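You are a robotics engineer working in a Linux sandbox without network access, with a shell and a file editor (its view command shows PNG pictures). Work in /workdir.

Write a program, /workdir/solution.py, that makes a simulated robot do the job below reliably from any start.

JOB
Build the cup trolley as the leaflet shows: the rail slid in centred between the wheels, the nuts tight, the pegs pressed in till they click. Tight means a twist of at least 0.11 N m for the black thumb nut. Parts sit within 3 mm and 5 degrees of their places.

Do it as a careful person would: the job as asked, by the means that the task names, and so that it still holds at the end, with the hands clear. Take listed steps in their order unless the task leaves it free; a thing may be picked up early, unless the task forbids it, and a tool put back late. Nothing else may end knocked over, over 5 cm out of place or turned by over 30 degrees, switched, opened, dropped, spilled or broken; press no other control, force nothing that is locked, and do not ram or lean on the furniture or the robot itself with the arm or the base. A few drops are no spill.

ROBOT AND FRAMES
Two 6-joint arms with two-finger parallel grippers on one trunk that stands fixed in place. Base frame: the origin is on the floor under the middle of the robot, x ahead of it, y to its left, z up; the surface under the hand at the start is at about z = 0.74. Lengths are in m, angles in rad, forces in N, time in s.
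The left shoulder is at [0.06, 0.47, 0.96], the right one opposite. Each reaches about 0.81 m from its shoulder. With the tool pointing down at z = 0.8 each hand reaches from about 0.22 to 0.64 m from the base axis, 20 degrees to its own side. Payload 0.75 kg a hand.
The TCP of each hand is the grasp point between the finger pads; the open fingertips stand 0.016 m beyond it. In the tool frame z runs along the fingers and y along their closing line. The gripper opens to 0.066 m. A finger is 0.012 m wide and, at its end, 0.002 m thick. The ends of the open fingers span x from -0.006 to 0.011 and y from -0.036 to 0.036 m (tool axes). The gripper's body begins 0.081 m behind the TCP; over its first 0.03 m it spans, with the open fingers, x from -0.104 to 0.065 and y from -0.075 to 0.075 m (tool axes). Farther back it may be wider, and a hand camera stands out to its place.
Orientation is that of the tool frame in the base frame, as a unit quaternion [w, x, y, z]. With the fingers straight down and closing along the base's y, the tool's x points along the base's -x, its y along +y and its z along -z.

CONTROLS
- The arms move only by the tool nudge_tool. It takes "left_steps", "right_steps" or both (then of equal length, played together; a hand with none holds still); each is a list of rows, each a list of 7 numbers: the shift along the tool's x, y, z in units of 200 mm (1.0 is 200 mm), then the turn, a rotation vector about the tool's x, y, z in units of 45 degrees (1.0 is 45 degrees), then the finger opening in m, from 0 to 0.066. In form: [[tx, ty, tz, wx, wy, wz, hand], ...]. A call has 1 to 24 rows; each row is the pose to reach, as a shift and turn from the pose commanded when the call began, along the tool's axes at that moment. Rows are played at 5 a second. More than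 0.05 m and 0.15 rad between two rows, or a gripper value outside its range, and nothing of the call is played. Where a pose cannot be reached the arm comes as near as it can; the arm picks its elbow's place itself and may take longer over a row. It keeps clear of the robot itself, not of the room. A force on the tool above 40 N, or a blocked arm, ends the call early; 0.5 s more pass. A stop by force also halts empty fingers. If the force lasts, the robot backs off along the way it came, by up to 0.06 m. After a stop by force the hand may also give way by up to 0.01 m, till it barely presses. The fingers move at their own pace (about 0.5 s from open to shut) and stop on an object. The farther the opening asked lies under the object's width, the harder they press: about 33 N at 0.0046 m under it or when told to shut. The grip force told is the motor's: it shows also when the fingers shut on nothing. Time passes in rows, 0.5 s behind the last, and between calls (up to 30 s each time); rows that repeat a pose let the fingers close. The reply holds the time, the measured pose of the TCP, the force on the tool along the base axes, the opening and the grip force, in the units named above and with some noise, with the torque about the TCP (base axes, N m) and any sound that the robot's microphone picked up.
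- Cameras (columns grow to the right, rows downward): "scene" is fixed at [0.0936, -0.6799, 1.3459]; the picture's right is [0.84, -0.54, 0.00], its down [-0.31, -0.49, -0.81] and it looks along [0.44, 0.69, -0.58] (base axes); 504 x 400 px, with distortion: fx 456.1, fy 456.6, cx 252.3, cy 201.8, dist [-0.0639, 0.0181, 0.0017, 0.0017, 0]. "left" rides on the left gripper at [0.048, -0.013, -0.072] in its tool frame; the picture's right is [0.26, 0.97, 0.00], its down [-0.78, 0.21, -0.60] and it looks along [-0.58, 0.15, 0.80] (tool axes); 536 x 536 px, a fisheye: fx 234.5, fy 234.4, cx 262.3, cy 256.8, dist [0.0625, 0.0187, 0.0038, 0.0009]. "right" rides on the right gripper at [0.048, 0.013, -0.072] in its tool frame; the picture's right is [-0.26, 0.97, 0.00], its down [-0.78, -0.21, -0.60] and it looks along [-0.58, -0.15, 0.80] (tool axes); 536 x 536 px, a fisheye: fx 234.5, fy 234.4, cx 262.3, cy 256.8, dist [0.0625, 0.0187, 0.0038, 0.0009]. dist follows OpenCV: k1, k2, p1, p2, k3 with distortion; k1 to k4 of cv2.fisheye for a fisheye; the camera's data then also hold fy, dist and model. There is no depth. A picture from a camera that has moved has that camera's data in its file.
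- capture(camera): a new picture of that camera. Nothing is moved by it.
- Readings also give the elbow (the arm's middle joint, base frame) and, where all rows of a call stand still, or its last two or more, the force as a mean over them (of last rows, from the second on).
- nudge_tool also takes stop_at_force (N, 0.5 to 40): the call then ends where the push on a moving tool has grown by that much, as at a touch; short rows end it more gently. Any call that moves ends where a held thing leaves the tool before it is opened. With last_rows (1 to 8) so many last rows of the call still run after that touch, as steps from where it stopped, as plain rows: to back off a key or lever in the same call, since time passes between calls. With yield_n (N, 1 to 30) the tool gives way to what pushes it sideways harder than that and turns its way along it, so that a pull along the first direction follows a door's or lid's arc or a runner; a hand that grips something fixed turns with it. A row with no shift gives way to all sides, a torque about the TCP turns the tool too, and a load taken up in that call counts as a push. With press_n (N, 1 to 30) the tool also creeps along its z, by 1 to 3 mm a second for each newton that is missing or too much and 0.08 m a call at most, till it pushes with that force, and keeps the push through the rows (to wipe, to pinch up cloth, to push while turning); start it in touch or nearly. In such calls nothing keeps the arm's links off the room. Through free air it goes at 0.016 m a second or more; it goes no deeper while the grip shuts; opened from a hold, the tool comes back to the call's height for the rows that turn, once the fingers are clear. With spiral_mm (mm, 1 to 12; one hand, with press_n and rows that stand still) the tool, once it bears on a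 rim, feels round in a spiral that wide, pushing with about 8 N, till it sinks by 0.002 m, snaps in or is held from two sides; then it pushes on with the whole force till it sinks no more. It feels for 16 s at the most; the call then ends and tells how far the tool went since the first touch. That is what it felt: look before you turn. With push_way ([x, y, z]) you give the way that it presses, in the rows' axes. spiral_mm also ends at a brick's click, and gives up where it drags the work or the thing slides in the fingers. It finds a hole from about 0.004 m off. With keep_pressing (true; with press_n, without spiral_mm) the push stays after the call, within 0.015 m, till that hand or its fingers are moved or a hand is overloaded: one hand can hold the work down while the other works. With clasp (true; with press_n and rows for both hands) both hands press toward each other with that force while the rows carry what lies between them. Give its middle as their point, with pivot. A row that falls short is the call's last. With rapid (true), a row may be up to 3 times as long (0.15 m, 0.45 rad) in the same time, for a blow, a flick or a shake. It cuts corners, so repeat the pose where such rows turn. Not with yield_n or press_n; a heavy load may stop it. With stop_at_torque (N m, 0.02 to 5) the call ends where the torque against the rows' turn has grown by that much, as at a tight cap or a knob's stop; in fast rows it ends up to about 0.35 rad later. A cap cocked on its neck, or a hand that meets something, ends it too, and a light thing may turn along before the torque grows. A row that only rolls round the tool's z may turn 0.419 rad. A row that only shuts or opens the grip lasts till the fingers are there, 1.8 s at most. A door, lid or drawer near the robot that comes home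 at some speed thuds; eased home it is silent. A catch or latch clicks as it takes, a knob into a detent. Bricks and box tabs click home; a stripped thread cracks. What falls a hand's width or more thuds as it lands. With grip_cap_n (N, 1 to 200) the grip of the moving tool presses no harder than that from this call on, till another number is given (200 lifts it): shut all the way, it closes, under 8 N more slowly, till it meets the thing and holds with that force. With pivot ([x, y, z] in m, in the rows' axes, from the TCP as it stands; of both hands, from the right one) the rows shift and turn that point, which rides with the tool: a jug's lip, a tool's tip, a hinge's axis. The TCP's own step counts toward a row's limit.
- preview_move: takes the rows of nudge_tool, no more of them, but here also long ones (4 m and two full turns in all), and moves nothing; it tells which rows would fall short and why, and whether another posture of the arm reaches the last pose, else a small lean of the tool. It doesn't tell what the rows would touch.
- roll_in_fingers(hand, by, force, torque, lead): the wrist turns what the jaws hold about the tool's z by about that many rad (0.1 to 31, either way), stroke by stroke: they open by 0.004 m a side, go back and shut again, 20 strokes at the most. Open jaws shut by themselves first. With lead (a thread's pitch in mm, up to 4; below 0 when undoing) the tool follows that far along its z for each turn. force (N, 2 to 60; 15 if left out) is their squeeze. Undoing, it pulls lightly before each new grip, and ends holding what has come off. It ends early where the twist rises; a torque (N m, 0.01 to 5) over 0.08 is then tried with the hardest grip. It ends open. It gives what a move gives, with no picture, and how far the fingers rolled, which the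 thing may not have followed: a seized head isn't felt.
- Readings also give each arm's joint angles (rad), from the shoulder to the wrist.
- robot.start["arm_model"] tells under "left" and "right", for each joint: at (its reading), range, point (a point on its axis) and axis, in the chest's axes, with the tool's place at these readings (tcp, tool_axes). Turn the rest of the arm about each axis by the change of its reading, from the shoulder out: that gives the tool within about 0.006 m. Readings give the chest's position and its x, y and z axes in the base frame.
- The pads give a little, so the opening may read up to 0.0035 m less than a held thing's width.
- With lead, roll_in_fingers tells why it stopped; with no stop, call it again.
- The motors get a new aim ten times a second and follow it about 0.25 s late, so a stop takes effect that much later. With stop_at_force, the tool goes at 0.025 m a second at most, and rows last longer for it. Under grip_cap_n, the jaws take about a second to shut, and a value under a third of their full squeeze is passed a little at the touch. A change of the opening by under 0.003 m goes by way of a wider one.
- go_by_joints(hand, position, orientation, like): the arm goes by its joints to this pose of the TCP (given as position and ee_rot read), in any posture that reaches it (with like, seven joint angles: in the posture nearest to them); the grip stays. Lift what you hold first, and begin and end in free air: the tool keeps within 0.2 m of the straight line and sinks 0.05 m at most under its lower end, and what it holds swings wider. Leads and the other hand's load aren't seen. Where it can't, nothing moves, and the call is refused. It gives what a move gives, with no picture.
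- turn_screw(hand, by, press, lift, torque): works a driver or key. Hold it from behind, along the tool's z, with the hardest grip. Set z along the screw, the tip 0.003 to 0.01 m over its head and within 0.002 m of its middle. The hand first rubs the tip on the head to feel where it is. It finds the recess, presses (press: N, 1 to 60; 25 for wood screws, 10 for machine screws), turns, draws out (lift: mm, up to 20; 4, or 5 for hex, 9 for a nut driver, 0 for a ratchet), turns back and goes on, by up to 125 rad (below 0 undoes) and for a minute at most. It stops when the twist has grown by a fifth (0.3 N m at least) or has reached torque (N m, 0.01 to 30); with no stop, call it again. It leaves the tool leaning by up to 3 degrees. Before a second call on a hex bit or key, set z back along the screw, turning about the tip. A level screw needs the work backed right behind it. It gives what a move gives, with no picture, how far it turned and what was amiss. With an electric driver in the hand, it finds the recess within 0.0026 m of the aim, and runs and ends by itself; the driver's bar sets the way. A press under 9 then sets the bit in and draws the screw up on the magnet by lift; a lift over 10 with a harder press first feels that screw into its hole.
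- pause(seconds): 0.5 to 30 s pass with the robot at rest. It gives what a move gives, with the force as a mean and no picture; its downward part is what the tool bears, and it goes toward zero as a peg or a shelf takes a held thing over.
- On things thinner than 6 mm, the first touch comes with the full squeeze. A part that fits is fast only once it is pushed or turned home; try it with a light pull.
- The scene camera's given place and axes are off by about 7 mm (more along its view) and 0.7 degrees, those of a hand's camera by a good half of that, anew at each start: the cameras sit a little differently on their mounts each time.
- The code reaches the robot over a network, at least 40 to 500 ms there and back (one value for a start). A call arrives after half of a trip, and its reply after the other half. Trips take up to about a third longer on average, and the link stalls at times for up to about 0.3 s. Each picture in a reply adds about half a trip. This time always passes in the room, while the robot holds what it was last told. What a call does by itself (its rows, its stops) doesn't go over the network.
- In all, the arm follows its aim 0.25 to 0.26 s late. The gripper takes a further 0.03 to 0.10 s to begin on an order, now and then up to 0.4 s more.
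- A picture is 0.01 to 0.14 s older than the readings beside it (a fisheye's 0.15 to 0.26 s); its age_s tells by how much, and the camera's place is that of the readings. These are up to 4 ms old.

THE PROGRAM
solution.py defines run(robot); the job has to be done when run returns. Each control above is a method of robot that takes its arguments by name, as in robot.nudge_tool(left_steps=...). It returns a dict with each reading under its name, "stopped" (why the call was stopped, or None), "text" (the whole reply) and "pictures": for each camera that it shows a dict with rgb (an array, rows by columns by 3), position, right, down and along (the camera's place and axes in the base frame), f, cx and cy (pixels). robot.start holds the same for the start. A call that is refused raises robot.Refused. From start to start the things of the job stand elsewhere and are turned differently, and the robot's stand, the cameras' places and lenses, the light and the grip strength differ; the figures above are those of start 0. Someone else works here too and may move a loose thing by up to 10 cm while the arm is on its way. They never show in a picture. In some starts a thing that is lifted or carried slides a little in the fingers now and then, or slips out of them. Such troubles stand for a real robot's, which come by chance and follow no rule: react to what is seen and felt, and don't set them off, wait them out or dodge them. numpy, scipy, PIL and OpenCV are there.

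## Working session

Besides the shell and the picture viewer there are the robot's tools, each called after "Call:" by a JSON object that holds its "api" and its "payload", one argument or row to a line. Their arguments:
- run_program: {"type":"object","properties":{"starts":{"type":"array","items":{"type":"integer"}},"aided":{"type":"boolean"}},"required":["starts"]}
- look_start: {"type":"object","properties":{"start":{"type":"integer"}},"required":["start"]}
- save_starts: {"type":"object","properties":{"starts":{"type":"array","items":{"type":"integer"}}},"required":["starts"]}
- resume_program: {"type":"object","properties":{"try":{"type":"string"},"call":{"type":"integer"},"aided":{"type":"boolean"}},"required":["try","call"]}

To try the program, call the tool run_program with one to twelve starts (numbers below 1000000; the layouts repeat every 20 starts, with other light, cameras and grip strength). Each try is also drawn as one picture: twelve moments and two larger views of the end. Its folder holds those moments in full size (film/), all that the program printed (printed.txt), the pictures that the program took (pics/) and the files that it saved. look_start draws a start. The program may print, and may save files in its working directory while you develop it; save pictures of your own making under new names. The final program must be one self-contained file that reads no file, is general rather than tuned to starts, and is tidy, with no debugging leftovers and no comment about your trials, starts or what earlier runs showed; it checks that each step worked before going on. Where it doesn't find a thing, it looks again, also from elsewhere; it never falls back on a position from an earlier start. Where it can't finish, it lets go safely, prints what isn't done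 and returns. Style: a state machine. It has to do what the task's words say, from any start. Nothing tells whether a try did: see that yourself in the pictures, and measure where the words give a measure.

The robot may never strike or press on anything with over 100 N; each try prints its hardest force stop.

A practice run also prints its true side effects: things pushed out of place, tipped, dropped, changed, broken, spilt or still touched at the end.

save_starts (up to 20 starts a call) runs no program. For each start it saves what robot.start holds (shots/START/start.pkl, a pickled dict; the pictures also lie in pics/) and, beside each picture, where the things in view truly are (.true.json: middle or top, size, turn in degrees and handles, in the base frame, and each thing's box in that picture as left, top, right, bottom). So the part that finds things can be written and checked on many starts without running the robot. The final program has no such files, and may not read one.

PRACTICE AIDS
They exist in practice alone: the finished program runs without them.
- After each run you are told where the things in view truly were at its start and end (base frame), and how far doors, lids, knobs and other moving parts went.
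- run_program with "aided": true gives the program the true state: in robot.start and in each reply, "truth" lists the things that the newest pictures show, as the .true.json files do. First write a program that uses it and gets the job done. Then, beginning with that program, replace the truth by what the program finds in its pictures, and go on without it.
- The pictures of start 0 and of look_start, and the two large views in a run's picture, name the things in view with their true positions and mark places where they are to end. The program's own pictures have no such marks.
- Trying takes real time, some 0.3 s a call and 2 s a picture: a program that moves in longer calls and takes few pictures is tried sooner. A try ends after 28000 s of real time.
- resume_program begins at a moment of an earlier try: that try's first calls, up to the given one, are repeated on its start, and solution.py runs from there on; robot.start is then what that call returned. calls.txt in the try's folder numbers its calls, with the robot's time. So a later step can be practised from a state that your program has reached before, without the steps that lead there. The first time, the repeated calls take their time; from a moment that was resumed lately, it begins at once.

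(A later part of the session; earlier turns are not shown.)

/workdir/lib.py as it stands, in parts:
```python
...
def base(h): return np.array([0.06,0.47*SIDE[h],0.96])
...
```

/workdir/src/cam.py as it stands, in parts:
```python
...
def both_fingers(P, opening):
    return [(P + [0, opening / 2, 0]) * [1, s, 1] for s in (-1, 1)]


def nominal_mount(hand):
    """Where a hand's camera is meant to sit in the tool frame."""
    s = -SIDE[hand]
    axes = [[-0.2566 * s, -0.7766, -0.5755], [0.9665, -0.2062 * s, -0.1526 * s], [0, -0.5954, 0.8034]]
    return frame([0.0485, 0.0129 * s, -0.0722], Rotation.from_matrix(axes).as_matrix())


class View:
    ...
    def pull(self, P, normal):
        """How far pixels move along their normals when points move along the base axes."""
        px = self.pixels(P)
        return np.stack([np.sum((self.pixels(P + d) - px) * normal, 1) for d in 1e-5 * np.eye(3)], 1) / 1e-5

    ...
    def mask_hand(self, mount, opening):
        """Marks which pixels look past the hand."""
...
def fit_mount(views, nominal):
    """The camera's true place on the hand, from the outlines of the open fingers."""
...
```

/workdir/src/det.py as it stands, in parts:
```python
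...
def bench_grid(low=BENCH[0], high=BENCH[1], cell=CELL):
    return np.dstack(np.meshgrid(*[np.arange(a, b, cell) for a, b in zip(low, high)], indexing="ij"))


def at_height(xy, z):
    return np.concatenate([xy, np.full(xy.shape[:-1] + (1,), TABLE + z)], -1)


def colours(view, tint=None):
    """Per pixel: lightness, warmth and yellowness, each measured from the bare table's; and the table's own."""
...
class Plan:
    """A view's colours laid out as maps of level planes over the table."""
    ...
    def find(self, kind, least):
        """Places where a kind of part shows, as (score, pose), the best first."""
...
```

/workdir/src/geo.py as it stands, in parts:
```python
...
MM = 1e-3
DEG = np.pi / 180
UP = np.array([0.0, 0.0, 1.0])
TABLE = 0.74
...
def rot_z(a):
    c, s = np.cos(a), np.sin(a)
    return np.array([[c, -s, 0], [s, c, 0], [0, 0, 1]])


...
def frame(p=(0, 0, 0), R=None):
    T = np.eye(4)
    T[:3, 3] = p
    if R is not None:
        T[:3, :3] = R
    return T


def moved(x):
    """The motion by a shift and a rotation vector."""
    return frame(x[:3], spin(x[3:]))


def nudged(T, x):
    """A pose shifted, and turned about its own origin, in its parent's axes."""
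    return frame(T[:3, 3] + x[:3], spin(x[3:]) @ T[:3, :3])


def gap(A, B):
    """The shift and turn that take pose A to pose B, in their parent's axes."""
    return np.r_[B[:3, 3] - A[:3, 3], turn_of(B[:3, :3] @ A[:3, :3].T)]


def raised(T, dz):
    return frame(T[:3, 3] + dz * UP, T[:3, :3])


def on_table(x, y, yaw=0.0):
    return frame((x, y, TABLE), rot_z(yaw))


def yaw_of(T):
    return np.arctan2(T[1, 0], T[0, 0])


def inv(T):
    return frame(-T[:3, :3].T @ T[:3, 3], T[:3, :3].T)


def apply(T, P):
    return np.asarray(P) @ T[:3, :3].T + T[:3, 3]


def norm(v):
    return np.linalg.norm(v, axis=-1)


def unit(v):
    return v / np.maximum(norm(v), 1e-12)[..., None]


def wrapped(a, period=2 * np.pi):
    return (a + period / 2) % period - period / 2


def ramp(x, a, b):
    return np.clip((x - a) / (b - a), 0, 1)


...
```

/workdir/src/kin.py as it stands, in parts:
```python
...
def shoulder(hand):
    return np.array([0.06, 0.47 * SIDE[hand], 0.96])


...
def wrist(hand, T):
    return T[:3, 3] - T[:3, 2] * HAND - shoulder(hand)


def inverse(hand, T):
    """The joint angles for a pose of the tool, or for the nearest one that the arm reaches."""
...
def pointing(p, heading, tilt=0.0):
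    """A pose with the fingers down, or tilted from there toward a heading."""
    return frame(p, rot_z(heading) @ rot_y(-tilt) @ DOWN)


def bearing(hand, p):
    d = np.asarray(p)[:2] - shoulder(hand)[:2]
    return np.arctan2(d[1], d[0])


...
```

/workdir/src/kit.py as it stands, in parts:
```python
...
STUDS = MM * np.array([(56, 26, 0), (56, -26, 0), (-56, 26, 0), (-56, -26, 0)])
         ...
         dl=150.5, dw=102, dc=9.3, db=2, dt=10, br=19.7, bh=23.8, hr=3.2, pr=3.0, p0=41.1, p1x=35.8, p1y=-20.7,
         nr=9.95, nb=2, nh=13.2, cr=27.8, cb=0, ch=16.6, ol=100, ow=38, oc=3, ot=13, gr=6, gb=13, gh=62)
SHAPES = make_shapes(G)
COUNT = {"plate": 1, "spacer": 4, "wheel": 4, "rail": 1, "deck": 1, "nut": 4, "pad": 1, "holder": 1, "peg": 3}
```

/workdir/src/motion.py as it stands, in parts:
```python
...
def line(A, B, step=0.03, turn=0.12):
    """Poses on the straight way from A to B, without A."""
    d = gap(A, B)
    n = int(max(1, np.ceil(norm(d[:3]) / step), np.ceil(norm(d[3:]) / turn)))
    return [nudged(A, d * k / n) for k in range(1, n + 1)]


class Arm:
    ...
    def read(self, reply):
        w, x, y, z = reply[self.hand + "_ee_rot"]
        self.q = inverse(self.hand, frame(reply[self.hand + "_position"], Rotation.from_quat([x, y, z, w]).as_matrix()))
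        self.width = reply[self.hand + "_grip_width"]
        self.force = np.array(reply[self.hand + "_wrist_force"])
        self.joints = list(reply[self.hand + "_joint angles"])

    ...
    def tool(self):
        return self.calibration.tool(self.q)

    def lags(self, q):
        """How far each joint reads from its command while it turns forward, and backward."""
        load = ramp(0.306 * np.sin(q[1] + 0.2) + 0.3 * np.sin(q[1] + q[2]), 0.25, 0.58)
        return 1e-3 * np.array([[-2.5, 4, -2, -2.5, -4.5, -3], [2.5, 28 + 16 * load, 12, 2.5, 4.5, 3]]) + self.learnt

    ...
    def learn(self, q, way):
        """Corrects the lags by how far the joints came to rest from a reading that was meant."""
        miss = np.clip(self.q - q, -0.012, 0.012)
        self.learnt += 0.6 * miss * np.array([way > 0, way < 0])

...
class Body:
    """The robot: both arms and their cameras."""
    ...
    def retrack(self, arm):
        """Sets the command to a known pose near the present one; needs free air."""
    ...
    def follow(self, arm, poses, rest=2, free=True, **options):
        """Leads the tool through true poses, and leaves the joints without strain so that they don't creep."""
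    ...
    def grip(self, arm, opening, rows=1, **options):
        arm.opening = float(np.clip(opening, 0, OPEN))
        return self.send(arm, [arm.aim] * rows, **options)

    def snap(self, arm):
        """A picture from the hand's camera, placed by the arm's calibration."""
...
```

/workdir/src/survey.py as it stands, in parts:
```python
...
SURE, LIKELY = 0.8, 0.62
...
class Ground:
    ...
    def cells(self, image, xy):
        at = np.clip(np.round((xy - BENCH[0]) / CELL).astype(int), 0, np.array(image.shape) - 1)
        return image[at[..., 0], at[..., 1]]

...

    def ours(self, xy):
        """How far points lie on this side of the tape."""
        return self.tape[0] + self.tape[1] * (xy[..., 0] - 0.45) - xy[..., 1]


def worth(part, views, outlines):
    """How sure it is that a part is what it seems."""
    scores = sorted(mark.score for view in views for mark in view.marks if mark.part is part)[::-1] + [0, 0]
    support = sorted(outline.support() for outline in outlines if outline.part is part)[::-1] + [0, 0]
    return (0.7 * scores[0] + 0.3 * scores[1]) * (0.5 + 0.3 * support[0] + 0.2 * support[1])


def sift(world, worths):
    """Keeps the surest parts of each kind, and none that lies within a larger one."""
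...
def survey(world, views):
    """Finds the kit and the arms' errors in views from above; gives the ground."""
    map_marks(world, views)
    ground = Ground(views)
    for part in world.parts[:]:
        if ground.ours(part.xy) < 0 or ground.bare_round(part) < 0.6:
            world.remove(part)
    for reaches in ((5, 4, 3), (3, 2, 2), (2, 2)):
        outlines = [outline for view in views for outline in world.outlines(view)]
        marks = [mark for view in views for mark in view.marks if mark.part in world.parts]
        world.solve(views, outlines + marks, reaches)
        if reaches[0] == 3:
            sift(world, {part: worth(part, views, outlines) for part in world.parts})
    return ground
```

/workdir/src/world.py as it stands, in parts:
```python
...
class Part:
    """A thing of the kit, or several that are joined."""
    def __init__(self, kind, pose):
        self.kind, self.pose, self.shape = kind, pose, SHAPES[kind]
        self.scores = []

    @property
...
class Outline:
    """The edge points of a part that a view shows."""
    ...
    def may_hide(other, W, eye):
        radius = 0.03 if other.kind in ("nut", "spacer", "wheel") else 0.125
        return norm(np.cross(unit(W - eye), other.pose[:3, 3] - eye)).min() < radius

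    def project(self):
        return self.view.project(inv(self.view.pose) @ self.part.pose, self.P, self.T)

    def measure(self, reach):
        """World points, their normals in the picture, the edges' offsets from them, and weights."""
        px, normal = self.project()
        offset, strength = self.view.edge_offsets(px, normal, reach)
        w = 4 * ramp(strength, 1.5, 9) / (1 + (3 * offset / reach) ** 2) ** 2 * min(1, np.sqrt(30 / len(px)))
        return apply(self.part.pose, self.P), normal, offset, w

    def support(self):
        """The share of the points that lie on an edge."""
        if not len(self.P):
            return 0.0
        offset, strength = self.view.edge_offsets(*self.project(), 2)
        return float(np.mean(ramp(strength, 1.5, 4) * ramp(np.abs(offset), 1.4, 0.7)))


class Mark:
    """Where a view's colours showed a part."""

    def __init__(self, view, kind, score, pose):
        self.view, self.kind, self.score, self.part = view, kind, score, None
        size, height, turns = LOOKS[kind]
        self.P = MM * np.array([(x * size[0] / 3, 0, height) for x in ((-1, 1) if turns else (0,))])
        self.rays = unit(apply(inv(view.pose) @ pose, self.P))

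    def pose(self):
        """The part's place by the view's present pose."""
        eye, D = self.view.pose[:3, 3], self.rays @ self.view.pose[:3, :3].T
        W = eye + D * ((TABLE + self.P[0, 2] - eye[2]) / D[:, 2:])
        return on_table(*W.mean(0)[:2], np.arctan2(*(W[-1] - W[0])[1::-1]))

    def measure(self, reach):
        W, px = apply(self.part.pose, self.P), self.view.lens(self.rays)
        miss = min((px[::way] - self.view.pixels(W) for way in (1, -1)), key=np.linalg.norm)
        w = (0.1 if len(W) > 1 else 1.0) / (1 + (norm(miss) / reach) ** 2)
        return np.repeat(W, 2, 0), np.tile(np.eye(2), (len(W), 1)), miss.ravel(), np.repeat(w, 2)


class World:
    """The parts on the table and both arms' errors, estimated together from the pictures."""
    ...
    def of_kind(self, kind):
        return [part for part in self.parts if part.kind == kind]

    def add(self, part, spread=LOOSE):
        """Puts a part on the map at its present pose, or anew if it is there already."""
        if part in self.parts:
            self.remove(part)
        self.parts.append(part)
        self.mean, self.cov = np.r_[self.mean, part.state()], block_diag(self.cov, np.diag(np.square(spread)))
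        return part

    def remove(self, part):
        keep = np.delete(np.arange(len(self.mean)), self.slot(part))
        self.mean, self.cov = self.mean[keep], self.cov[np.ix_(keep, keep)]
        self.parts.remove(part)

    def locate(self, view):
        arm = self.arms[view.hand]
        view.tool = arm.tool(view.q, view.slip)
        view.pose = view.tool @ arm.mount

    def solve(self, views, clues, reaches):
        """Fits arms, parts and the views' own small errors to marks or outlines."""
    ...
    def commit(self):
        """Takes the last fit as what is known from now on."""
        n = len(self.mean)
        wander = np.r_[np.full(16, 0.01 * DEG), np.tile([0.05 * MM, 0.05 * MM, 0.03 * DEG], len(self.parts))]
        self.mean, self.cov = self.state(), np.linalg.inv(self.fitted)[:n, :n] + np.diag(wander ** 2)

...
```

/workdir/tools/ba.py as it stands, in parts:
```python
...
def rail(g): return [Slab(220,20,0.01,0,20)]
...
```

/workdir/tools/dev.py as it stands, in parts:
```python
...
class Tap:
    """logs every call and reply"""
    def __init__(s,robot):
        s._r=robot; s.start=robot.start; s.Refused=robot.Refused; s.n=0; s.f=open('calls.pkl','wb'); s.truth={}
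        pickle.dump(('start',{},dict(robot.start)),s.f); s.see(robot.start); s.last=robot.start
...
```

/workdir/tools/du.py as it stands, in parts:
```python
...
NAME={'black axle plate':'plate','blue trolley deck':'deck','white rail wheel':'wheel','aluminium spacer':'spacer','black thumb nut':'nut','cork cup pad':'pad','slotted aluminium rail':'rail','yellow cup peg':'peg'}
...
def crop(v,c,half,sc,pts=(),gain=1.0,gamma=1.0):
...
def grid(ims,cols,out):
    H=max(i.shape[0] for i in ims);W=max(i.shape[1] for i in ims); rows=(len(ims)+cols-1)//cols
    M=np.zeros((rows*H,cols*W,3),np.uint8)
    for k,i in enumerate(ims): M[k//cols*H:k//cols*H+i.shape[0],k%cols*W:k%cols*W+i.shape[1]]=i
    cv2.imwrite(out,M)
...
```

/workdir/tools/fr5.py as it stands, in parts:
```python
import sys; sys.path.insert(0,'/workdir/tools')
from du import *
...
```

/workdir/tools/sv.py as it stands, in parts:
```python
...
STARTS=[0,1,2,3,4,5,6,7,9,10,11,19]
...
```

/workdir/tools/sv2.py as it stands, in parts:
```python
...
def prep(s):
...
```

View /workdir/v/a.png

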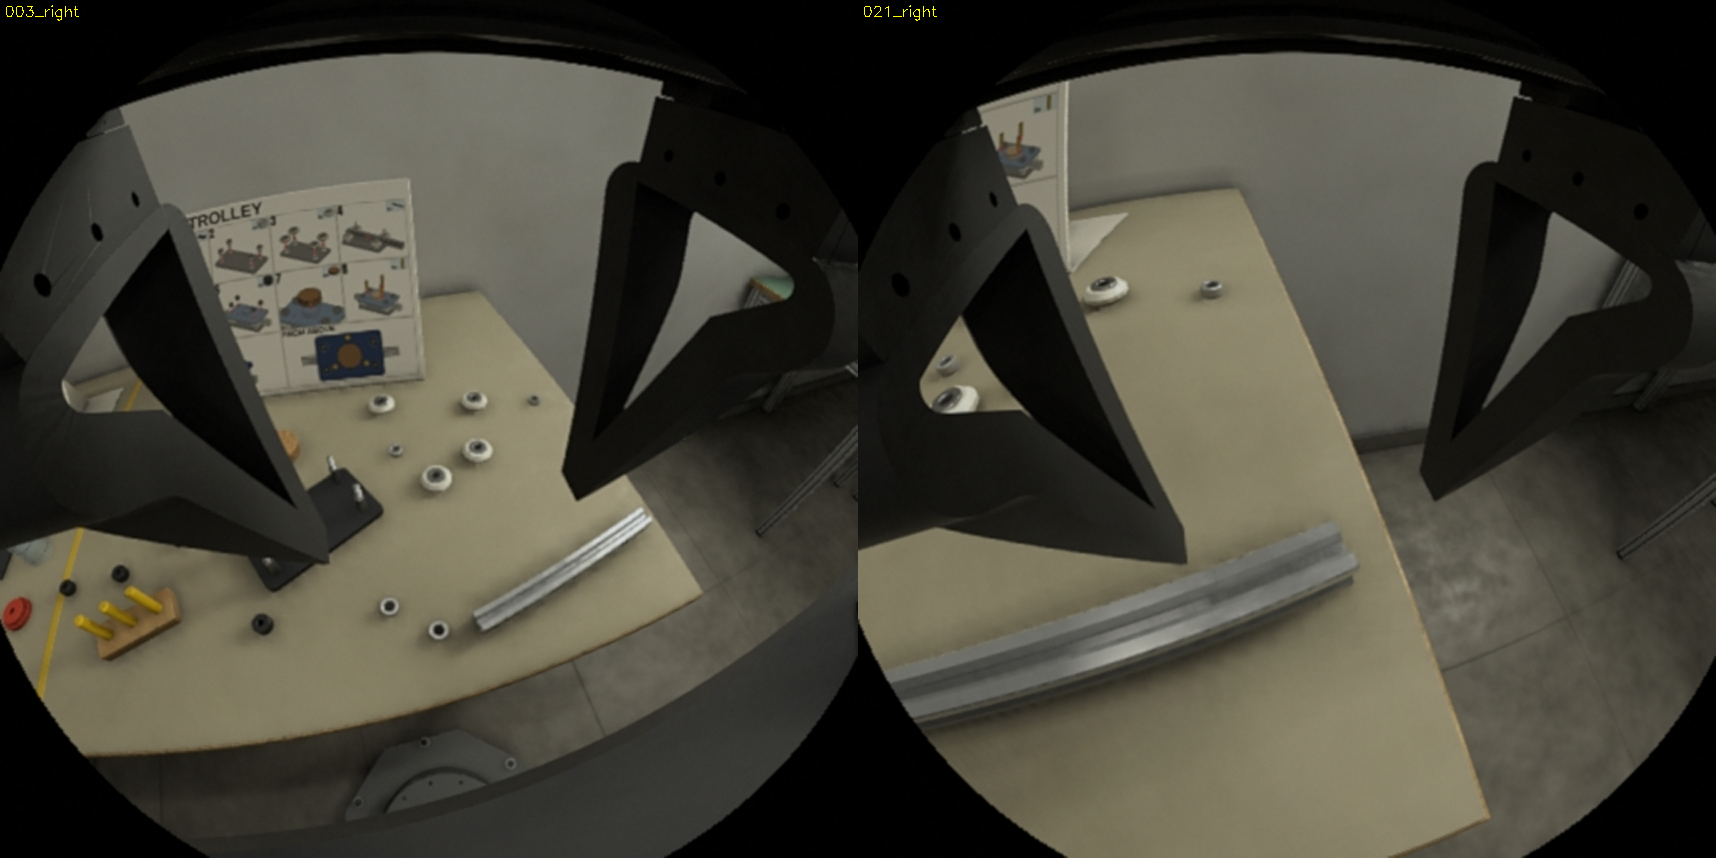

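```bash
cd /workdir; python3 - <<'EOF'
s=open('src/world.py').read()
s=s.replace('''class Mark:''','''def fit_alone(view, part, others, pivot, spread, reaches):
    """Fits one part's whole pose to a view; spread tells, in a frame on the part, how far it may have moved."""
    axes = block_diag(pivot[:3, :3], pivot[:3, :3])
    known = axes @ np.diag(np.asarray(spread, float) ** -2) @ axes.T
    start, fixed = pivot, inv(pivot) @ part.pose
    for reach in reaches:
        outline = Outline(view, part, others)
        if len(outline.P) < 8:
            return 0.0
        W, normal, offset, w = outline.measure(reach)
        g = view.pull(W, normal)
        J = np.c_[g, np.cross(W - pivot[:3, 3], g)]
        pivot = nudged(pivot, np.linalg.solve(known + J.T @ (w[:, None] * J), J.T @ (w * offset) - known @ gap(start, pivot)))
        part.pose = pivot @ fixed
    return Outline(view, part, others).support()


class Mark:''')
open('src/world.py','w').write(s)
s=open('src/motion.py').read()
s=s.replace('''        return 1e-3 * np.array([[-2.5, 4, -2, -2.5, -4.5, -3], [2.5, 28 + 16 * load, 12, 2.5, 4.5, 3]]) + self.learnt''','''        ahead, back = 1e-3 * np.array([[-2.5, 4, -2, -2.5, -3, -2], [2.5, 28 + 16 * load, 12, 2.5, 3, 2]]) + self.learnt
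        return (ahead + back) / 2 + np.outer((-0.5, 0.5), np.maximum(back - ahead, 2e-3))''')
s=s.replace("self.learnt += 0.6 * miss","self.learnt += 0.5 * miss")
open('src/motion.py','w').write(s)
s=open('src/survey.py').read()
s=s.replace('''    def ours(self, xy):''','''    def raise_walls(self, parts):
        """What is neither bare table nor a part, far back or beyond the tape, is taken to stand tall."""
        covered = np.min([part.distance(at_height(self.xy, 0)) for part in parts], 0) < 8 * MM
        self.table = cv2.morphologyEx(self.bare | covered, cv2.MORPH_CLOSE, np.ones((7, 7), np.uint8))
        back = (self.table == 0) & (self.xy[..., 0] > 0.56) & (self.ours(self.xy) > -0.1)
        run = np.zeros(back.shape, np.float32)
        for k in range(1, len(run)):
            run[k] = back[k] * (run[k - 1] + CELL)
        walls = np.maximum(np.minimum(2.5 * run, 0.22), 0.07 * (self.table == 0) * (self.ours(self.xy) < 0))
        self.walls = cv2.dilate(walls.astype(np.float32), np.ones((3, 11), np.uint8))

    def distance(self, P):
        """How far points lie over the leaflet and the other kit."""
        walls = self.cells(self.walls, P[..., :2])
        return np.where(walls > 0, P[..., 2] - TABLE - walls, np.inf)

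    def ours(self, xy):''')
s=s.replace('''            sift(world, {part: worth(part, views, outlines) for part in world.parts})
''','''            sift(world, {part: worth(part, views, outlines) for part in world.parts})
    ground.raise_walls(world.parts)
''')
open('src/survey.py','w').write(s)
EOF
cat > src/plan.py <<'EOF'
from motion import *


# ---------------------------------------------------------------- where the hand may stand

REACH = 0.592
TILTS = np.array([0, 10, 18, 25, 31, 37, 43]) * DEG
HEADINGS = np.arange(24) * 15 * DEG
GRIPS = {  # in mm: width, room on each side, height of the pinch, its depth in the fingers, lowest place of the tips
    "plate": (9.7, 9, 26, 10, 13), "spacer": (16.6, 7, 5, 3.5, 1.5), "wheel": (36, 6, 8, 5, 1.5),
    "rail": (20, 7, 11, 8, 2), "deck": (39.4, 8, 18, 6, 11.5), "nut": (20, 7, 8.5, 5.5, 2),
    "pad": (55.6, 5.2, 10, 7, 2.5), "peg": (12, 5, 48, 10, 20)}


def opening_for(kind):
    return min(OPEN, (GRIPS[kind][0] + 2 * GRIPS[kind][1]) * MM)


def grasp_pose(kind, p, heading, tilt):
    """The tool's pose for pinching a part above the point p of its base."""
    _, _, height, depth, lowest = GRIPS[kind]
    height = max(height, lowest + 6 * np.sin(tilt) + depth * np.cos(tilt))
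    across = 0 if kind == "nut" and tilt == 0 else 3.5
    return pointing(p + height * MM * UP, heading, tilt) @ frame(-MM * np.array([across, 0, 16 - depth]))


def hand_points(opening):
    """Points on the underside of the hand, in the tool's frame."""
    cuts = np.array([(16, -5, 11, 0, 3), (0, -7, 13, 0, 10), (-20, -14, 17, 2, 19), (-40, -21, 25, 4, 25), (-60, -26, 28, 6, 25)])
    cuts = np.r_[cuts, (cuts[1:] + cuts[:-1]) / 2]
    finger = MM * np.array([(x, y, z) for z, x0, x1, y0, y1 in cuts for x in (x0, (x0 + x1) / 2, x1) for y in (y0, y1)])
    body = [(x, y, -81) for x in np.linspace(-104, 65, 15) for y in np.linspace(-75, 75, 13)]
    body += [(x, y, z) for x in (-104, 70) for y in np.linspace(-75, 75, 5) for z in (-115, -160)]
    body += [(x, y, -66) for x in (40, 52, 64) for y in (-24, -8, 8, 24)]
    return np.vstack(both_fingers(finger, opening) + [MM * np.array(body)])


def underside(part):
    """Points on the underside of a part, in its own frame."""
    P = np.c_[bench_grid((-0.12, -0.056), (0.121, 0.057), 8 * MM).reshape(-1, 2), np.zeros(31 * 15)]
    return P[part.shape.distance(P) < 4 * MM]


def clearances(P, things):
    """For each of several sets of points, how near it comes to each thing."""
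    low, high = P.reshape(-1, 3).min(0)[:2], P.reshape(-1, 3).max(0)[:2]
    near = [thing for thing in things if not isinstance(thing, Part)
            or norm(thing.xy - np.clip(thing.xy, low, high)) < thing.radius + 0.02]
    return np.array([thing.distance(P).min(-1) for thing in near])


def strain(hand, T):
    """How awkward a pose is for an arm; infinite if it is out of reach."""
    q, stretch = inverse(hand, T), norm(wrist(hand, T))
    if stretch > REACH or stretch < 0.2 or q[4] < 12 * DEG or q[4] > 105 * DEG or abs(q[5]) > 140 * DEG or q[2] > 2.6:
        return np.inf
    return 2 * ramp(stretch, 0.56, REACH) ** 2 + 0.25 * q[5] ** 2 + 0.5 * q[3] ** 2


def stance_costs(hand, kind, p, things, tilts=TILTS, headings=HEADINGS, opening=None):
    """The cost of pinching a part at p, for each tilt and heading of the tool."""
    points = hand_points(opening_for(kind) if opening is None else opening)
    poses = [grasp_pose(kind, p, heading, tilt) for tilt in tilts for heading in headings]
    costs = np.array([max(strain(hand, T), strain(hand, raised(T, 0.07))) for T in poses])
    costs += np.repeat(2.5 * (np.asarray(tilts) / (30 * DEG)) ** 2, len(headings))
    able = np.flatnonzero(np.isfinite(costs))
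    if len(able):
        room = clearances(np.array([apply(poses[k], points) for k in able]), things)
        costs[able] += np.sum(4 * ramp(room, 12 * MM, 0) ** 2 + 30 * ramp(room, 1 * MM, -4 * MM), 0)
    return costs.reshape(len(tilts), len(headings))


def way_over(A, B, hand, points, things, margin=0.018):
    """Poses from A to B: straight up, across as low as is safe, and straight down."""
    start, end = (inverse(hand, T)[5] for T in (A, B))
    middle = nudged(A, gap(A, B) / 2)
    if abs(wrapped(inverse(hand, middle)[5]) - (start + end) / 2) > np.pi / 2:
        middle = middle @ frame(R=rot_z(np.pi))
    across = [A] + line(A, middle, 0.02) + line(middle, B, 0.02)
    for height in np.arange(min(A[2, 3], B[2, 3]), TABLE + 0.3, 0.01):
        level = [raised(T, max(0, height - T[2, 3])) for T in across]
        P = np.array([apply(T, points) for T in level])
        if min(clearances(P, things).min(), P[..., 2].min() - TABLE) > margin:
            break
    way = [A]
    for T in (level[0], level[len(line(A, middle, 0.02))], level[-1], B):
        way += line(way[-1], T, 0.035)
    return way[1:]


# ---------------------------------------------------------------- where the trolley is built

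def zone(pose, x0, x1, half):
    """Points on the table that fill a strip along a pose's x."""
    xy = bench_grid((x0, -half), (x1 + MM, half + MM), half / round(half / 0.008)).reshape(-1, 2)
    return apply(pose, np.c_[xy, np.zeros(len(xy))])


def in_the_way(station, parts):
    """The parts that lie where the trolley is to stand, or where the rail is to come in."""
    stand = np.vstack([zone(station, -0.088, 0.088, 0.06), zone(station, -0.122, 0.122, 0.022)])
    lane = zone(station, -0.32, -0.08, 0.03)
    near = [part for part in parts if part.kind not in ("plate", "peg") and norm(part.xy - station[:2, 3]) < 0.45]
    return [part for part in near if part.distance(stand[:1] if False else stand).min() < 0
            or part.kind not in ("spacer", "wheel", "rail") and part.distance(lane).min() < 0]


def choose_station(world, ground):
    """A place for the plate where the left arm reaches the studs from above and the right one can feed the rail."""
    plate, offers = world.of_kind("plate")[0], []
    bother = {"holder": 1000, "deck": 25, "rail": 12, "pad": 4, "nut": 4, "spacer": 4, "wheel": 4}
    places = [on_table(x, y, yaw) for x in np.arange(0.31, 0.47, 0.01) for y in np.arange(-0.05, 0.13, 0.01)
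              for yaw in np.arange(20, 111, 10) * DEG]
    for place in places + [plate.pose, plate.pose @ frame(R=rot_z(np.pi))]:
        left, right = (norm(apply(place, STUDS)[:, :2] - shoulder(hand)[:2]).max() for hand in SIDE)
        feed = [strain("right", grasp_pose("rail", apply(place, (x, 0, 0.017)), yaw_of(place), 0)) for x in (-0.29, -0.085)]
        cost = max(feed) + 3 * ramp(left, 0.55, 0.58) ** 2 + 6 * ((max(right, 0.58) - 0.58) / 0.08) ** 2
        if left < 0.58 and right < 0.69 and np.isfinite(cost):
            offers.append((cost + 4 * (norm(place[:2, 3] - plate.xy) > 0), place))
    best = (np.inf, None)
    for cost, place in sorted(offers, key=lambda offer: offer[0]):
        if cost < best[0] and ground.cells(ground.table, zone(place, -0.085, 0.085, 0.052)[:, :2]).min():
            cost += sum(bother[part.kind] for part in in_the_way(place, world.parts))
            best = min(best, (cost, place), key=lambda offer: offer[0])
    return best
EOF
sed -i 's/part.distance(stand\[:1\] if False else stand)/part.distance(stand)/' src/plan.py
python3 - <<'EOF'
s=open('/workdir/src/world.py').read()
s=s.replace('''        self.scores = []
''','''        self.radius = 0.125 if kind in ("plate", "deck", "rail") else 0.06 if kind in ("holder", "peg") else 0.03
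''')
s=s.replace('''        radius = 0.03 if other.kind in ("nut", "spacer", "wheel") else 0.125
        return norm(np.cross(unit(W - eye), other.pose[:3, 3] - eye)).min() < radius''','''        return norm(np.cross(unit(W - eye), other.pose[:3, 3] - eye)).min() < other.radius + 0.01''')
open('/workdir/src/world.py','w').write(s)
EOF
cat > tools/st1.py <<'EOF'
from sv2 import *
from plan import *
def draw(W,g,station=None,extra=()):
    im=np.dstack([g.table*120+g.bare*60]*3).astype(np.float32); im[...,2]+=g.walls*1000; P=at_height(g.xy,0)
    col=dict(plate=(40,40,40),deck=(200,80,0),rail=(255,255,200),holder=(0,140,220),pad=(60,120,180),nut=(0,0,0),spacer=(255,0,255),wheel=(255,255,255),peg=(0,255,255))
    for p in W.parts: im[p.distance(P)<0]=col[p.kind]
    im[np.abs(g.ours(g.xy))<0.002]=(0,255,255)
    if station is not None:
        L=apply(inv(station),P); d=SHAPES['plate'].distance(L); im[np.abs(d)<0.0012]=(0,255,0); im[(np.abs(np.abs(L[...,1])-0.01)<0.001)&(L[...,0]>-0.3)&(L[...,0]<0.11)]=(0,200,0)
    return np.clip(im,0,255).astype(np.uint8)[::-1,::-1].copy()
if __name__=='__main__':
  ims=[]
  for s in STARTS:
    W,V=prep(s); g=survey(W,V); t=time.time(); c,S=choose_station(W,g)
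    print(s,round(c,1),S[:2,3],round(yaw_of(S)/DEG),[p.kind for p in in_the_way(S,W.parts)],[round(norm(apply(S,STUDS)[:, :2] - shoulder(h)[:2]).max(),3) for h in SIDE],round(time.time()-t,1)); ims.append(draw(W,g,S))
  grid(ims,3,'/workdir/v/a.png')
EOF
cd tools; python3 st1.py
```

```text
0 11.4 [0.31 0.05] 90 ['nut'] [np.float64(0.55), np.float64(0.639)] 0.7
1 10.8 [0.31 0.04] 90 ['nut'] [np.float64(0.559), np.float64(0.63)] 0.7
2 10.8 [0.31 0.04] 90 ['nut'] [np.float64(0.559), np.float64(0.63)] 0.7
3 8.8 [0.31 0.01] 30 ['spacer'] [np.float64(0.554), np.float64(0.602)] 0.8
4 15.9 [0.35 0.01] 30 ['nut', 'pad'] [np.float64(0.575), np.float64(0.622)] 1.0
5 14.7 [0.34 0.01] 30 ['nut', 'spacer'] [np.float64(0.569), np.float64(0.617)] 1.5
6 1006.8 [0.31 0.04] 90 ['holder'] [np.float64(0.559), np.float64(0.63)] 1.1
7 14.6 [0.33 0.03] 20 ['spacer', 'spacer'] [np.float64(0.555), np.float64(0.628)] 1.2
9 12.8 [0.31 0.01] 30 ['nut', 'pad'] [np.float64(0.554), np.float64(0.602)] 1.3
10 9.0 [0.31 0.  ] 30 ['spacer'] [np.float64(0.563), np.float64(0.594)] 0.8
11 7.4 [0.34 0.03] 20 [] [np.float64(0.561), np.float64(0.633)] 0.5
19 17.1 [0.34 0.05] 30 ['nut', 'nut'] [np.float64(0.537), np.float64(0.652)] 1.6
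```

View /workdir/v/a.png

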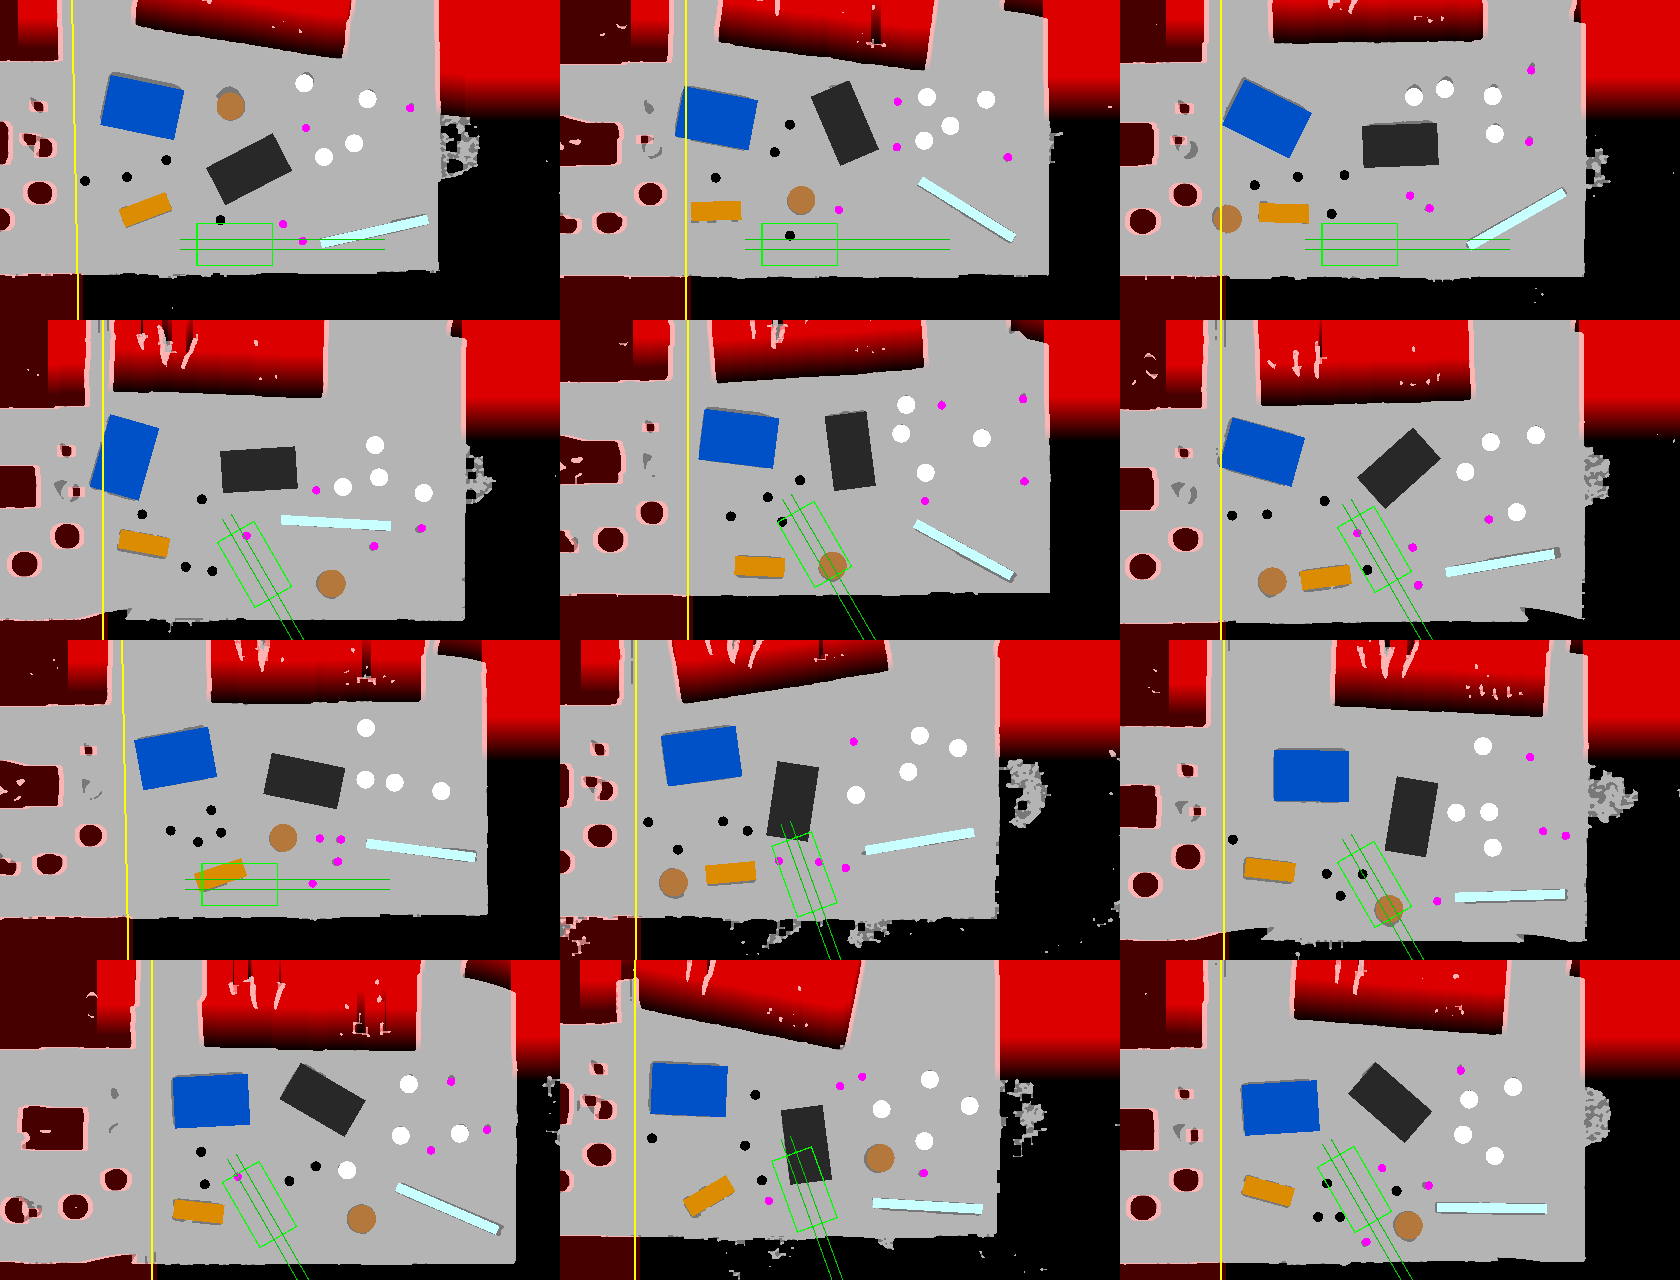

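```bash
cd /workdir; cat > src/hands.py <<'EOF'
from plan import *


# ---------------------------------------------------------------- looking, picking and putting

class Trouble(Exception):
    """A step that didn't work out, but may be tried again."""


class Hands:
    """What the robot can do with the parts on its table."""

    def __init__(self, robot):
        self.world = World()
        self.body = Body(robot, self.world)
        self.arms, self.ground = self.body.arms, None

    def things(self):
        return self.world.parts + ([self.ground] if self.ground else [])

    # -- moving about

    def travel(self, arm, T, opening=None):
        """Takes the hand over everything on the table to a pose."""
        points = hand_points(max(arm.width, opening or 0))
        if arm.held:
            points = np.vstack([points, apply(arm.grasp, underside(arm.held))])
        way = way_over(arm.tool, T, arm.hand, points, self.things())
        if opening is not None:
            arm.opening = opening
        if not self.body.follow(arm, way):
            raise Trouble("the arm was stopped on its way")

    def park(self, arm):
        p = (0.28, 0.42 * SIDE[arm.hand], 0.98)
        if norm(arm.tool[:3, 3] - p) > 0.05:
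            self.travel(arm, pointing(p, bearing(arm.hand, p)))

    def use(self, hand):
        """Gives an arm the table to itself."""
        for arm in self.arms.values():
            if arm.hand != hand:
                self.park(arm)
        return self.arms[hand]

    # -- looking

    def look(self, arm, *loose):
        """Takes a picture and fits the map to it; loose parts may have shifted a little."""
        world, view = self.world, self.body.snap(arm)
        held = [arm.held] if arm.held else []
        for part in held:
            part.pose = view.tool @ arm.grasp
        for part in loose:
            world.add(part, (3 * MM, 3 * MM, 3 * DEG))
        world.solve([view], world.outlines(view, held), (9, 7, 5, 4, 3))
        outlines = [outline for outline in world.outlines(view, held) if outline.support() > 0.35]
        world.solve([view], outlines, (3, 2, 2))
        world.commit()
        arm.calibration.slip = view.slip
        view.support = {outline.part: outline.support() for outline in outlines}
        return view

    def see_held(self, arm, view, spread):
        """Finds how the part lies in the fingers."""
        part = arm.held
        part.pose = view.tool @ arm.grasp
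        pinch = view.tool @ frame((3.5 * MM, 0, (16 - GRIPS[part.kind][3]) * MM))
        support = fit_alone(view, part, [], pinch, spread, (8, 6, 4, 3, 2, 2))
        arm.grasp = inv(view.tool) @ part.pose
        return support

    # -- picking

    def pick(self, arm, part, spot, heading, tilt):
        """Picks up a part by a spot in its frame."""
        def grasp():
            return grasp_pose(part.kind, apply(part.pose, spot), heading, tilt)

        body = self.body
        body.retrack(arm)
        self.travel(arm, raised(grasp(), 0.04), opening_for(part.kind))
        view = self.look(arm, part)
        if view.support.get(part, 0) < 0.45:
            raise Trouble(f"the {part.kind} isn't where it was")
        body.follow(arm, line(arm.tool, raised(grasp(), 0.025)) + line(raised(grasp(), 0.025), grasp(), 0.007))
        body.reach(arm, grasp(), 1.2 * MM, 2)
        body.grip(arm, 0, 2)
        self.look(arm, part)
        self.world.remove(part)
        arm.held, arm.grasp = part, inv(arm.tool) @ part.pose
        body.go(arm, raised(arm.tool, 0.03), 0.008)
EOF
cat > tools/dbg.py <<'EOF'
import sys; sys.path.insert(0,'/workdir/tools')
from dev import *
from du import crop, grid, NAME
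from hands import *
import copy
np.set_printoptions(linewidth=200,suppress=True,precision=1)
def overlay(H,view,name,extra=()):
    held=[a.held for a in H.arms.values() if a.held and a.hand==view.hand]
    O=H.world.outlines(view,held); pts=[np.vstack([o.project()[0] for o in O]) if O else [],np.vstack([Outline(view,p).project()[0] for p in held+list(extra)]) if held or extra else []]
    cv2.imwrite(f'o_{name}.png',crop(view,(262,215),150,3,pts,gamma=0.75))
def tr(robot,kinds=None,near=None,r=0.13):
    out=[]
    for t in robot.truth or []:
        k=NAME.get(t['name'],t['name'])
        if (kinds is None or k in kinds) and (near is None or norm(np.array(t['centre'][:2])-near[:2])<r): out.append(f"{k}{np.round((np.array(t['centre'])-[0,0,TABLE])*1e3).astype(int).tolist()}y{t['yaw']:.0f}t{t['tilt']}")
    return ' '.join(out)
def save(H,tag=''):
    r=H.body.robot; H.body.robot=None; rep=H.body.reply; H.body.reply=None
    pickle.dump(H,open(f'state{r.n+r.base}.pkl','wb')); H.body.robot=r; H.body.reply=rep; print('SAVED',r.n+r.base,tag,'t',r.last['clock'])
def load(robot,run,n):
    H=pickle.load(open(f'/workdir/runs/{run}/state{n}.pkl','rb')); H.body.robot=robot; robot.base=n; return H
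def do_survey(H):
    B=H.body; W=H.world; V=[]
    def pose(h,x,y,z,tilt,turn=0): 
        p=(x,y*SIDE[h],z); return pointing(p,bearing(h,p)+turn*DEG*SIDE[h],tilt*DEG)
    for h,a in B.arms.items(): B.retrack(a); B.go(a,pose(h,0.28,0.42,0.98,0),0.04)
    for h in ('right','left'):
        a=B.arms[h]; S=[(0.36,0.34,0.97,0,20),(0.52,0.29,0.97,5,0),(0.50,0.10,0.97,15,35),(0.36,0.07,0.96,5,0)]; VV=[]
        for s in (S if h=='right' else S[::-1]): B.go(a,pose(h,*s),0.04); VV.append(B.snap(a))
        if h=='right': B.go(a,pose(h,0.28,0.42,0.98,0),0.04); VV=VV[::-1]
        a.calibration.mount=fit_mount(VV,nominal_mount(h)); V+=VV
    for v in V:
        v.mask_hand(W.arms[v.hand].mount,OPEN); W.locate(v); v.colours,base=colours(v); P=Plan(v)
        v.marks=[Mark(v,kind,*m) for kind in LOOKS for m in P.find(kind,LIKELY)]
    H.ground=survey(W,V); W.commit()
    holder=W.of_kind('holder')[0]
    for x in (-0.032,0,0.032): W.add(Part('peg',holder.pose@frame((x,0,0))),(2*MM,2*MM,0.1))
    print({k:len(W.of_kind(k)) for k in COUNT})
EOF
sed -i 's/s._r=robot; s.start=robot.start;/s._r=robot; s.base=0; s.start=robot.start;/' tools/dev.py
sed -i 's/if ground.ours(part.xy) < 0 or/if ground.ours(part.xy) < -15 * MM or/' src/survey.py
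sed -i 's/gr=6, gb=13, gh=62/gr=6, gb=13, gh=58/' src/kit.py
cat > solution.py <<'EOF'
import sys; sys.path.insert(0,'/workdir/tools')
from dbg import *
def run(robot):
    robot=Tap(robot); H=Hands(robot); W=H.world; B=H.body; do_survey(H); save(H,'survey')
    c,S=choose_station(W,H.ground); S=on_table(0.37,0.02,50*DEG); plate=W.of_kind('plate')[0]; print('station',S[:2,3]*1e3,[p.kind for p in in_the_way(S,W.parts)])
    best=(np.inf,)
    for h in SIDE:
        for spot in STUDS:
            c1=stance_costs(h,'plate',apply(plate.pose,spot),H.things())
            for flip in (0,np.pi):
                S2=S@frame(R=rot_z(flip)); turn=yaw_of(S2)-yaw_of(plate.pose)
                c=c1+stance_costs(h,'plate',apply(S2,spot),[t for t in H.things() if t is not plate],headings=HEADINGS+turn)
                i,j=np.unravel_index(c.argmin(),c.shape)
                if c.min()<best[0]: best=(c.min(),h,spot,TILTS[i],HEADINGS[j],S2)
    c,h,spot,tilt,heading,S2=best; print(c,h,spot*1e3,tilt/DEG,heading/DEG)
    a=H.use(h); print(tr(robot,['plate'])); H.pick(a,plate,spot,heading,tilt); print('width',a.width*1e3,robot.last[h+'_grasp_force'])
    G0=a.grasp; sp=[2*MM,0.5*MM,2*MM,2*DEG,4*DEG,4*DEG]
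    v=H.look(a); s=H.see_held(a,v,sp); print('held',s,gap(G0,a.grasp)*1e3,tr(robot,['plate'])); overlay(H,v,'lift')
    H.travel(a,raised(S2@inv(a.grasp),0.02))
    v=H.look(a); s=H.see_held(a,v,sp); print('held',s,gap(G0,a.grasp)*1e3,tr(robot,['plate'])); overlay(H,v,'over')
    B.go(a,raised(S2@inv(a.grasp),-0.001),0.005); plate.pose=a.tool@a.grasp; print('down',gap(S2,plate.pose)*1e3)
    B.grip(a,opening_for('plate'),2); a.held=None; plate.pose=on_table(*plate.xy,yaw_of(plate.pose)); W.add(plate)
    B.go(a,raised(a.tool,0.05),0.015); v=H.look(a,plate); overlay(H,v,'put'); print(v.support.get(plate),gap(S2,plate.pose)*1e3,tr(robot,['plate'])); save(H,'plate')
    a=H.use('right'); part=W.of_kind('spacer')[0]; 
    stud=STUDS[0]; top=apply(plate.pose,stud)
    c1=stance_costs('right','spacer',part.pose[:3,3],H.things()); c2=stance_costs('right','spacer',top+0.025*UP,H.things())
    i=np.argmin(c1.min(1)+c2.min(1)); tilt=TILTS[i]; h1,h2=HEADINGS[c1[i].argmin()],HEADINGS[c2[i].argmin()]; print('spacer',part.xy*1e3,tilt/DEG,h1/DEG,h2/DEG,c1[i].min(),c2[i].min())
    H.pick(a,part,np.zeros(3),h1,tilt); print('width',a.width*1e3); G0=a.grasp; print('grasp',G0[:3,3]*1e3)
    v=H.look(a); s=H.see_held(a,v,sp); print('held',s,gap(G0,a.grasp)*1e3); overlay(H,v,'slift')
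    yaw=yaw_of(part.pose)+h2-h1
    def over(z): return frame(apply(plate.pose,stud)+z*MM*UP,rot_z(yaw))@inv(a.grasp)
    H.travel(a,over(63)); v=H.look(a,plate); s=H.see_held(a,v,sp); print('held',s,gap(G0,a.grasp)*1e3,v.support.get(plate),tr(robot,['plate','spacer'],plate.xy)); overlay(H,v,'sover'); save(H,'over')
    B.reach(a,over(61)); print('miss',gap(over(61),a.tool)*1e3)
    for z in (48,40,30,22):
        B.go(a,over(z),0.004); print(z,'miss',gap(over(z),a.tool)*1e3,a.force); v=B.snap(a); part.pose=v.tool@a.grasp; overlay(H,v,f's{z}'); print(tr(robot,['plate','spacer'],plate.xy))
    B.grip(a,opening_for('spacer'),2); a.held=None; B.go(a,raised(a.tool,0.05),0.015); v=H.look(a,plate); overlay(H,v,'sput'); print(tr(robot,['plate','spacer'],plate.xy)); save(H,'spacer')
EOF
```

```text
(no output)
```

Call:
{"api": "run_program", "payload": {
  "starts": [11],
  "aided": true
}}

```text
start 11: the program ran to its end; ended at 114 s after 61 calls; force stops 0; side effects: none; picture: runs/010_start11/film.png
truly, at the start (base frame, m): black axle plate middle [0.429, 0.026, 0.768], turned -173.0 degrees; aluminium spacer middle [0.317, 0.101, 0.744], turned -87.0 degrees; white rail wheel middle [0.5, -0.123, 0.748], turned -78.0 degrees; aluminium spacer middle [0.372, -0.208, 0.744], turned -110.0 degrees; white rail wheel middle [0.436, -0.209, 0.748], turned -79.0 degrees; aluminium spacer middle [0.547, -0.041, 0.744], turned -177.0 degrees; white rail wheel middle [0.506, -0.299, 0.748], turned -128.0 degrees; aluminium spacer middle [0.566, -0.086, 0.744], turned 41.0 degrees; white rail wheel middle [0.559, -0.22, 0.748], turned -108.0 degrees; slotted aluminium rail middle [0.306, -0.216, 0.75], turned -94.0 degrees; blue trolley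 deck middle [0.539, 0.26, 0.752], turned -93.0 degrees; cork cup pad middle [0.402, -0.122, 0.748], turned -86.0 degrees; black thumb nut middle [0.443, 0.334, 0.747], turned -134.0 degrees; black thumb nut middle [0.529, 0.127, 0.747], turned -124.0 degrees; black thumb nut middle [0.359, 0.115, 0.747], turned 55.0 degrees; black thumb nut middle [0.428, 0.148, 0.747], turned -31.0 degrees
truly, at the end (base frame, m): black axle plate middle [0.372, 0.009, 0.768], turned -139.0 degrees; aluminium spacer middle [0.317, 0.101, 0.744], turned -87.0 degrees; white rail wheel middle [0.5, -0.123, 0.748], turned -78.0 degrees; aluminium spacer middle [0.398, 0.065, 0.756], turned -96.0 degrees; white rail wheel middle [0.436, -0.209, 0.748], turned -79.0 degrees; aluminium spacer middle [0.547, -0.041, 0.744], turned -177.0 degrees; aluminium spacer middle [0.566, -0.086, 0.744], turned 41.0 degrees; white rail wheel middle [0.559, -0.22, 0.748], turned -108.0 degrees; slotted aluminium rail middle [0.306, -0.216, 0.75], turned -94.0 degrees; blue trolley deck middle [0.539, 0.26, 0.752], turned -93.0 degrees; cork cup pad middle [0.402, -0.122, 0.748], turned -86.0 degrees; black thumb nut middle [0.443, 0.334, 0.747], turned -134.0 degrees; black thumb nut middle [0.359, 0.115, 0.747], turned 55.0 degrees; black thumb nut middle [0.428, 0.148, 0.747], turned -31.0 degrees; yellow cup peg middle [0.311, 0.247, 0.774], turned -60.0 degrees; yellow cup peg middle [0.327, 0.22, 0.774], turned -60.0 degrees
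{'plate': 1, 'spacer': 4, 'wheel': 4, 'rail': 1, 'deck': 1, 'nut': 4, 'pad': 1, 'holder': 1, 'peg': 3}
SAVED 21 survey t 33.2
station [370.  20.] []
1.0995274657890812 left [-56.  26.   0.] 0.0 285.0
plate[429, 26, 28]y-173t0
width 9.799999999999999 19.9
held 0.5292376507649673 [  0.4   0.1   4.3 -17.2  49.9  14.3] plate[426, 27, 39]y-175t15
held 0.18932854902774074 [ -0.   -0.    4.2 -25.1  41.5   7.3] plate[376, 10, 38]y-143t11
down [-1.2 -1.9 -2.1 -5.1  0.8 -1.9]
None [-1.2 -1.9  0.   0.   0.  -1.9] plate[372, 9, 28]y-139t0
SAVED 36 plate t 75.1
spacer [ 372.9 -208.3] 18.0 45.0 59.99999999999999 1.6078551728705723 1.8056409217530374
width 16.1
grasp [ 4.8 -0.1 19.1]
held 0.5060793676529488 [-0.4 -0.   0.3 -9.2 22.  15.3]
held 0.796774064716318 [ -0.7  -0.1   0.8 -14.2   8.7  24.9] 0.8378323483592438 plate[372, 9, 28]y-139t0 spacer[317, 101, 4]y-87t0 spacer[396, 64, 62]y-96t1
SAVED 46 over t 94.5
miss [-0.1 -0.2 -0.2  1.9  2.1  1.7]
48 miss [-0.7 -0.4 -0.9  0.3  1.1  1.6] [ 2.9  4.8 -0.7]
plate[372, 9, 28]y-139t0 spacer[317, 101, 4]y-87t0 spacer[397, 64, 54]y-95t2
40 miss [-0.7  0.2 -0.9  0.9  3.8  2.1] [ 5.3  8.4 -0.8]
plate[372, 9, 28]y-139t0 spacer[317, 101, 4]y-87t0 spacer[397, 65, 45]y-95t2
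30 miss [-0.5 -0.1  0.4 -3.2 -1.4  3.9] [-1.6 -2.8 -1.1]
plate[372, 8, 28]y-139t0 spacer[317, 101, 4]y-87t0 spacer[397, 64, 37]y-96t1
22 miss [-0.3  0.6  1.3  3.1  0.5  2. ] [ 5.8  8.1 -0.2]
plate[372, 9, 28]y-139t0 spacer[317, 101, 4]y-87t0 spacer[398, 65, 30]y-96t1
plate[372, 9, 28]y-139t0 spacer[317, 101, 4]y-87t0 spacer[398, 65, 16]y-96t0
SAVED 61 spacer t 113.3
```

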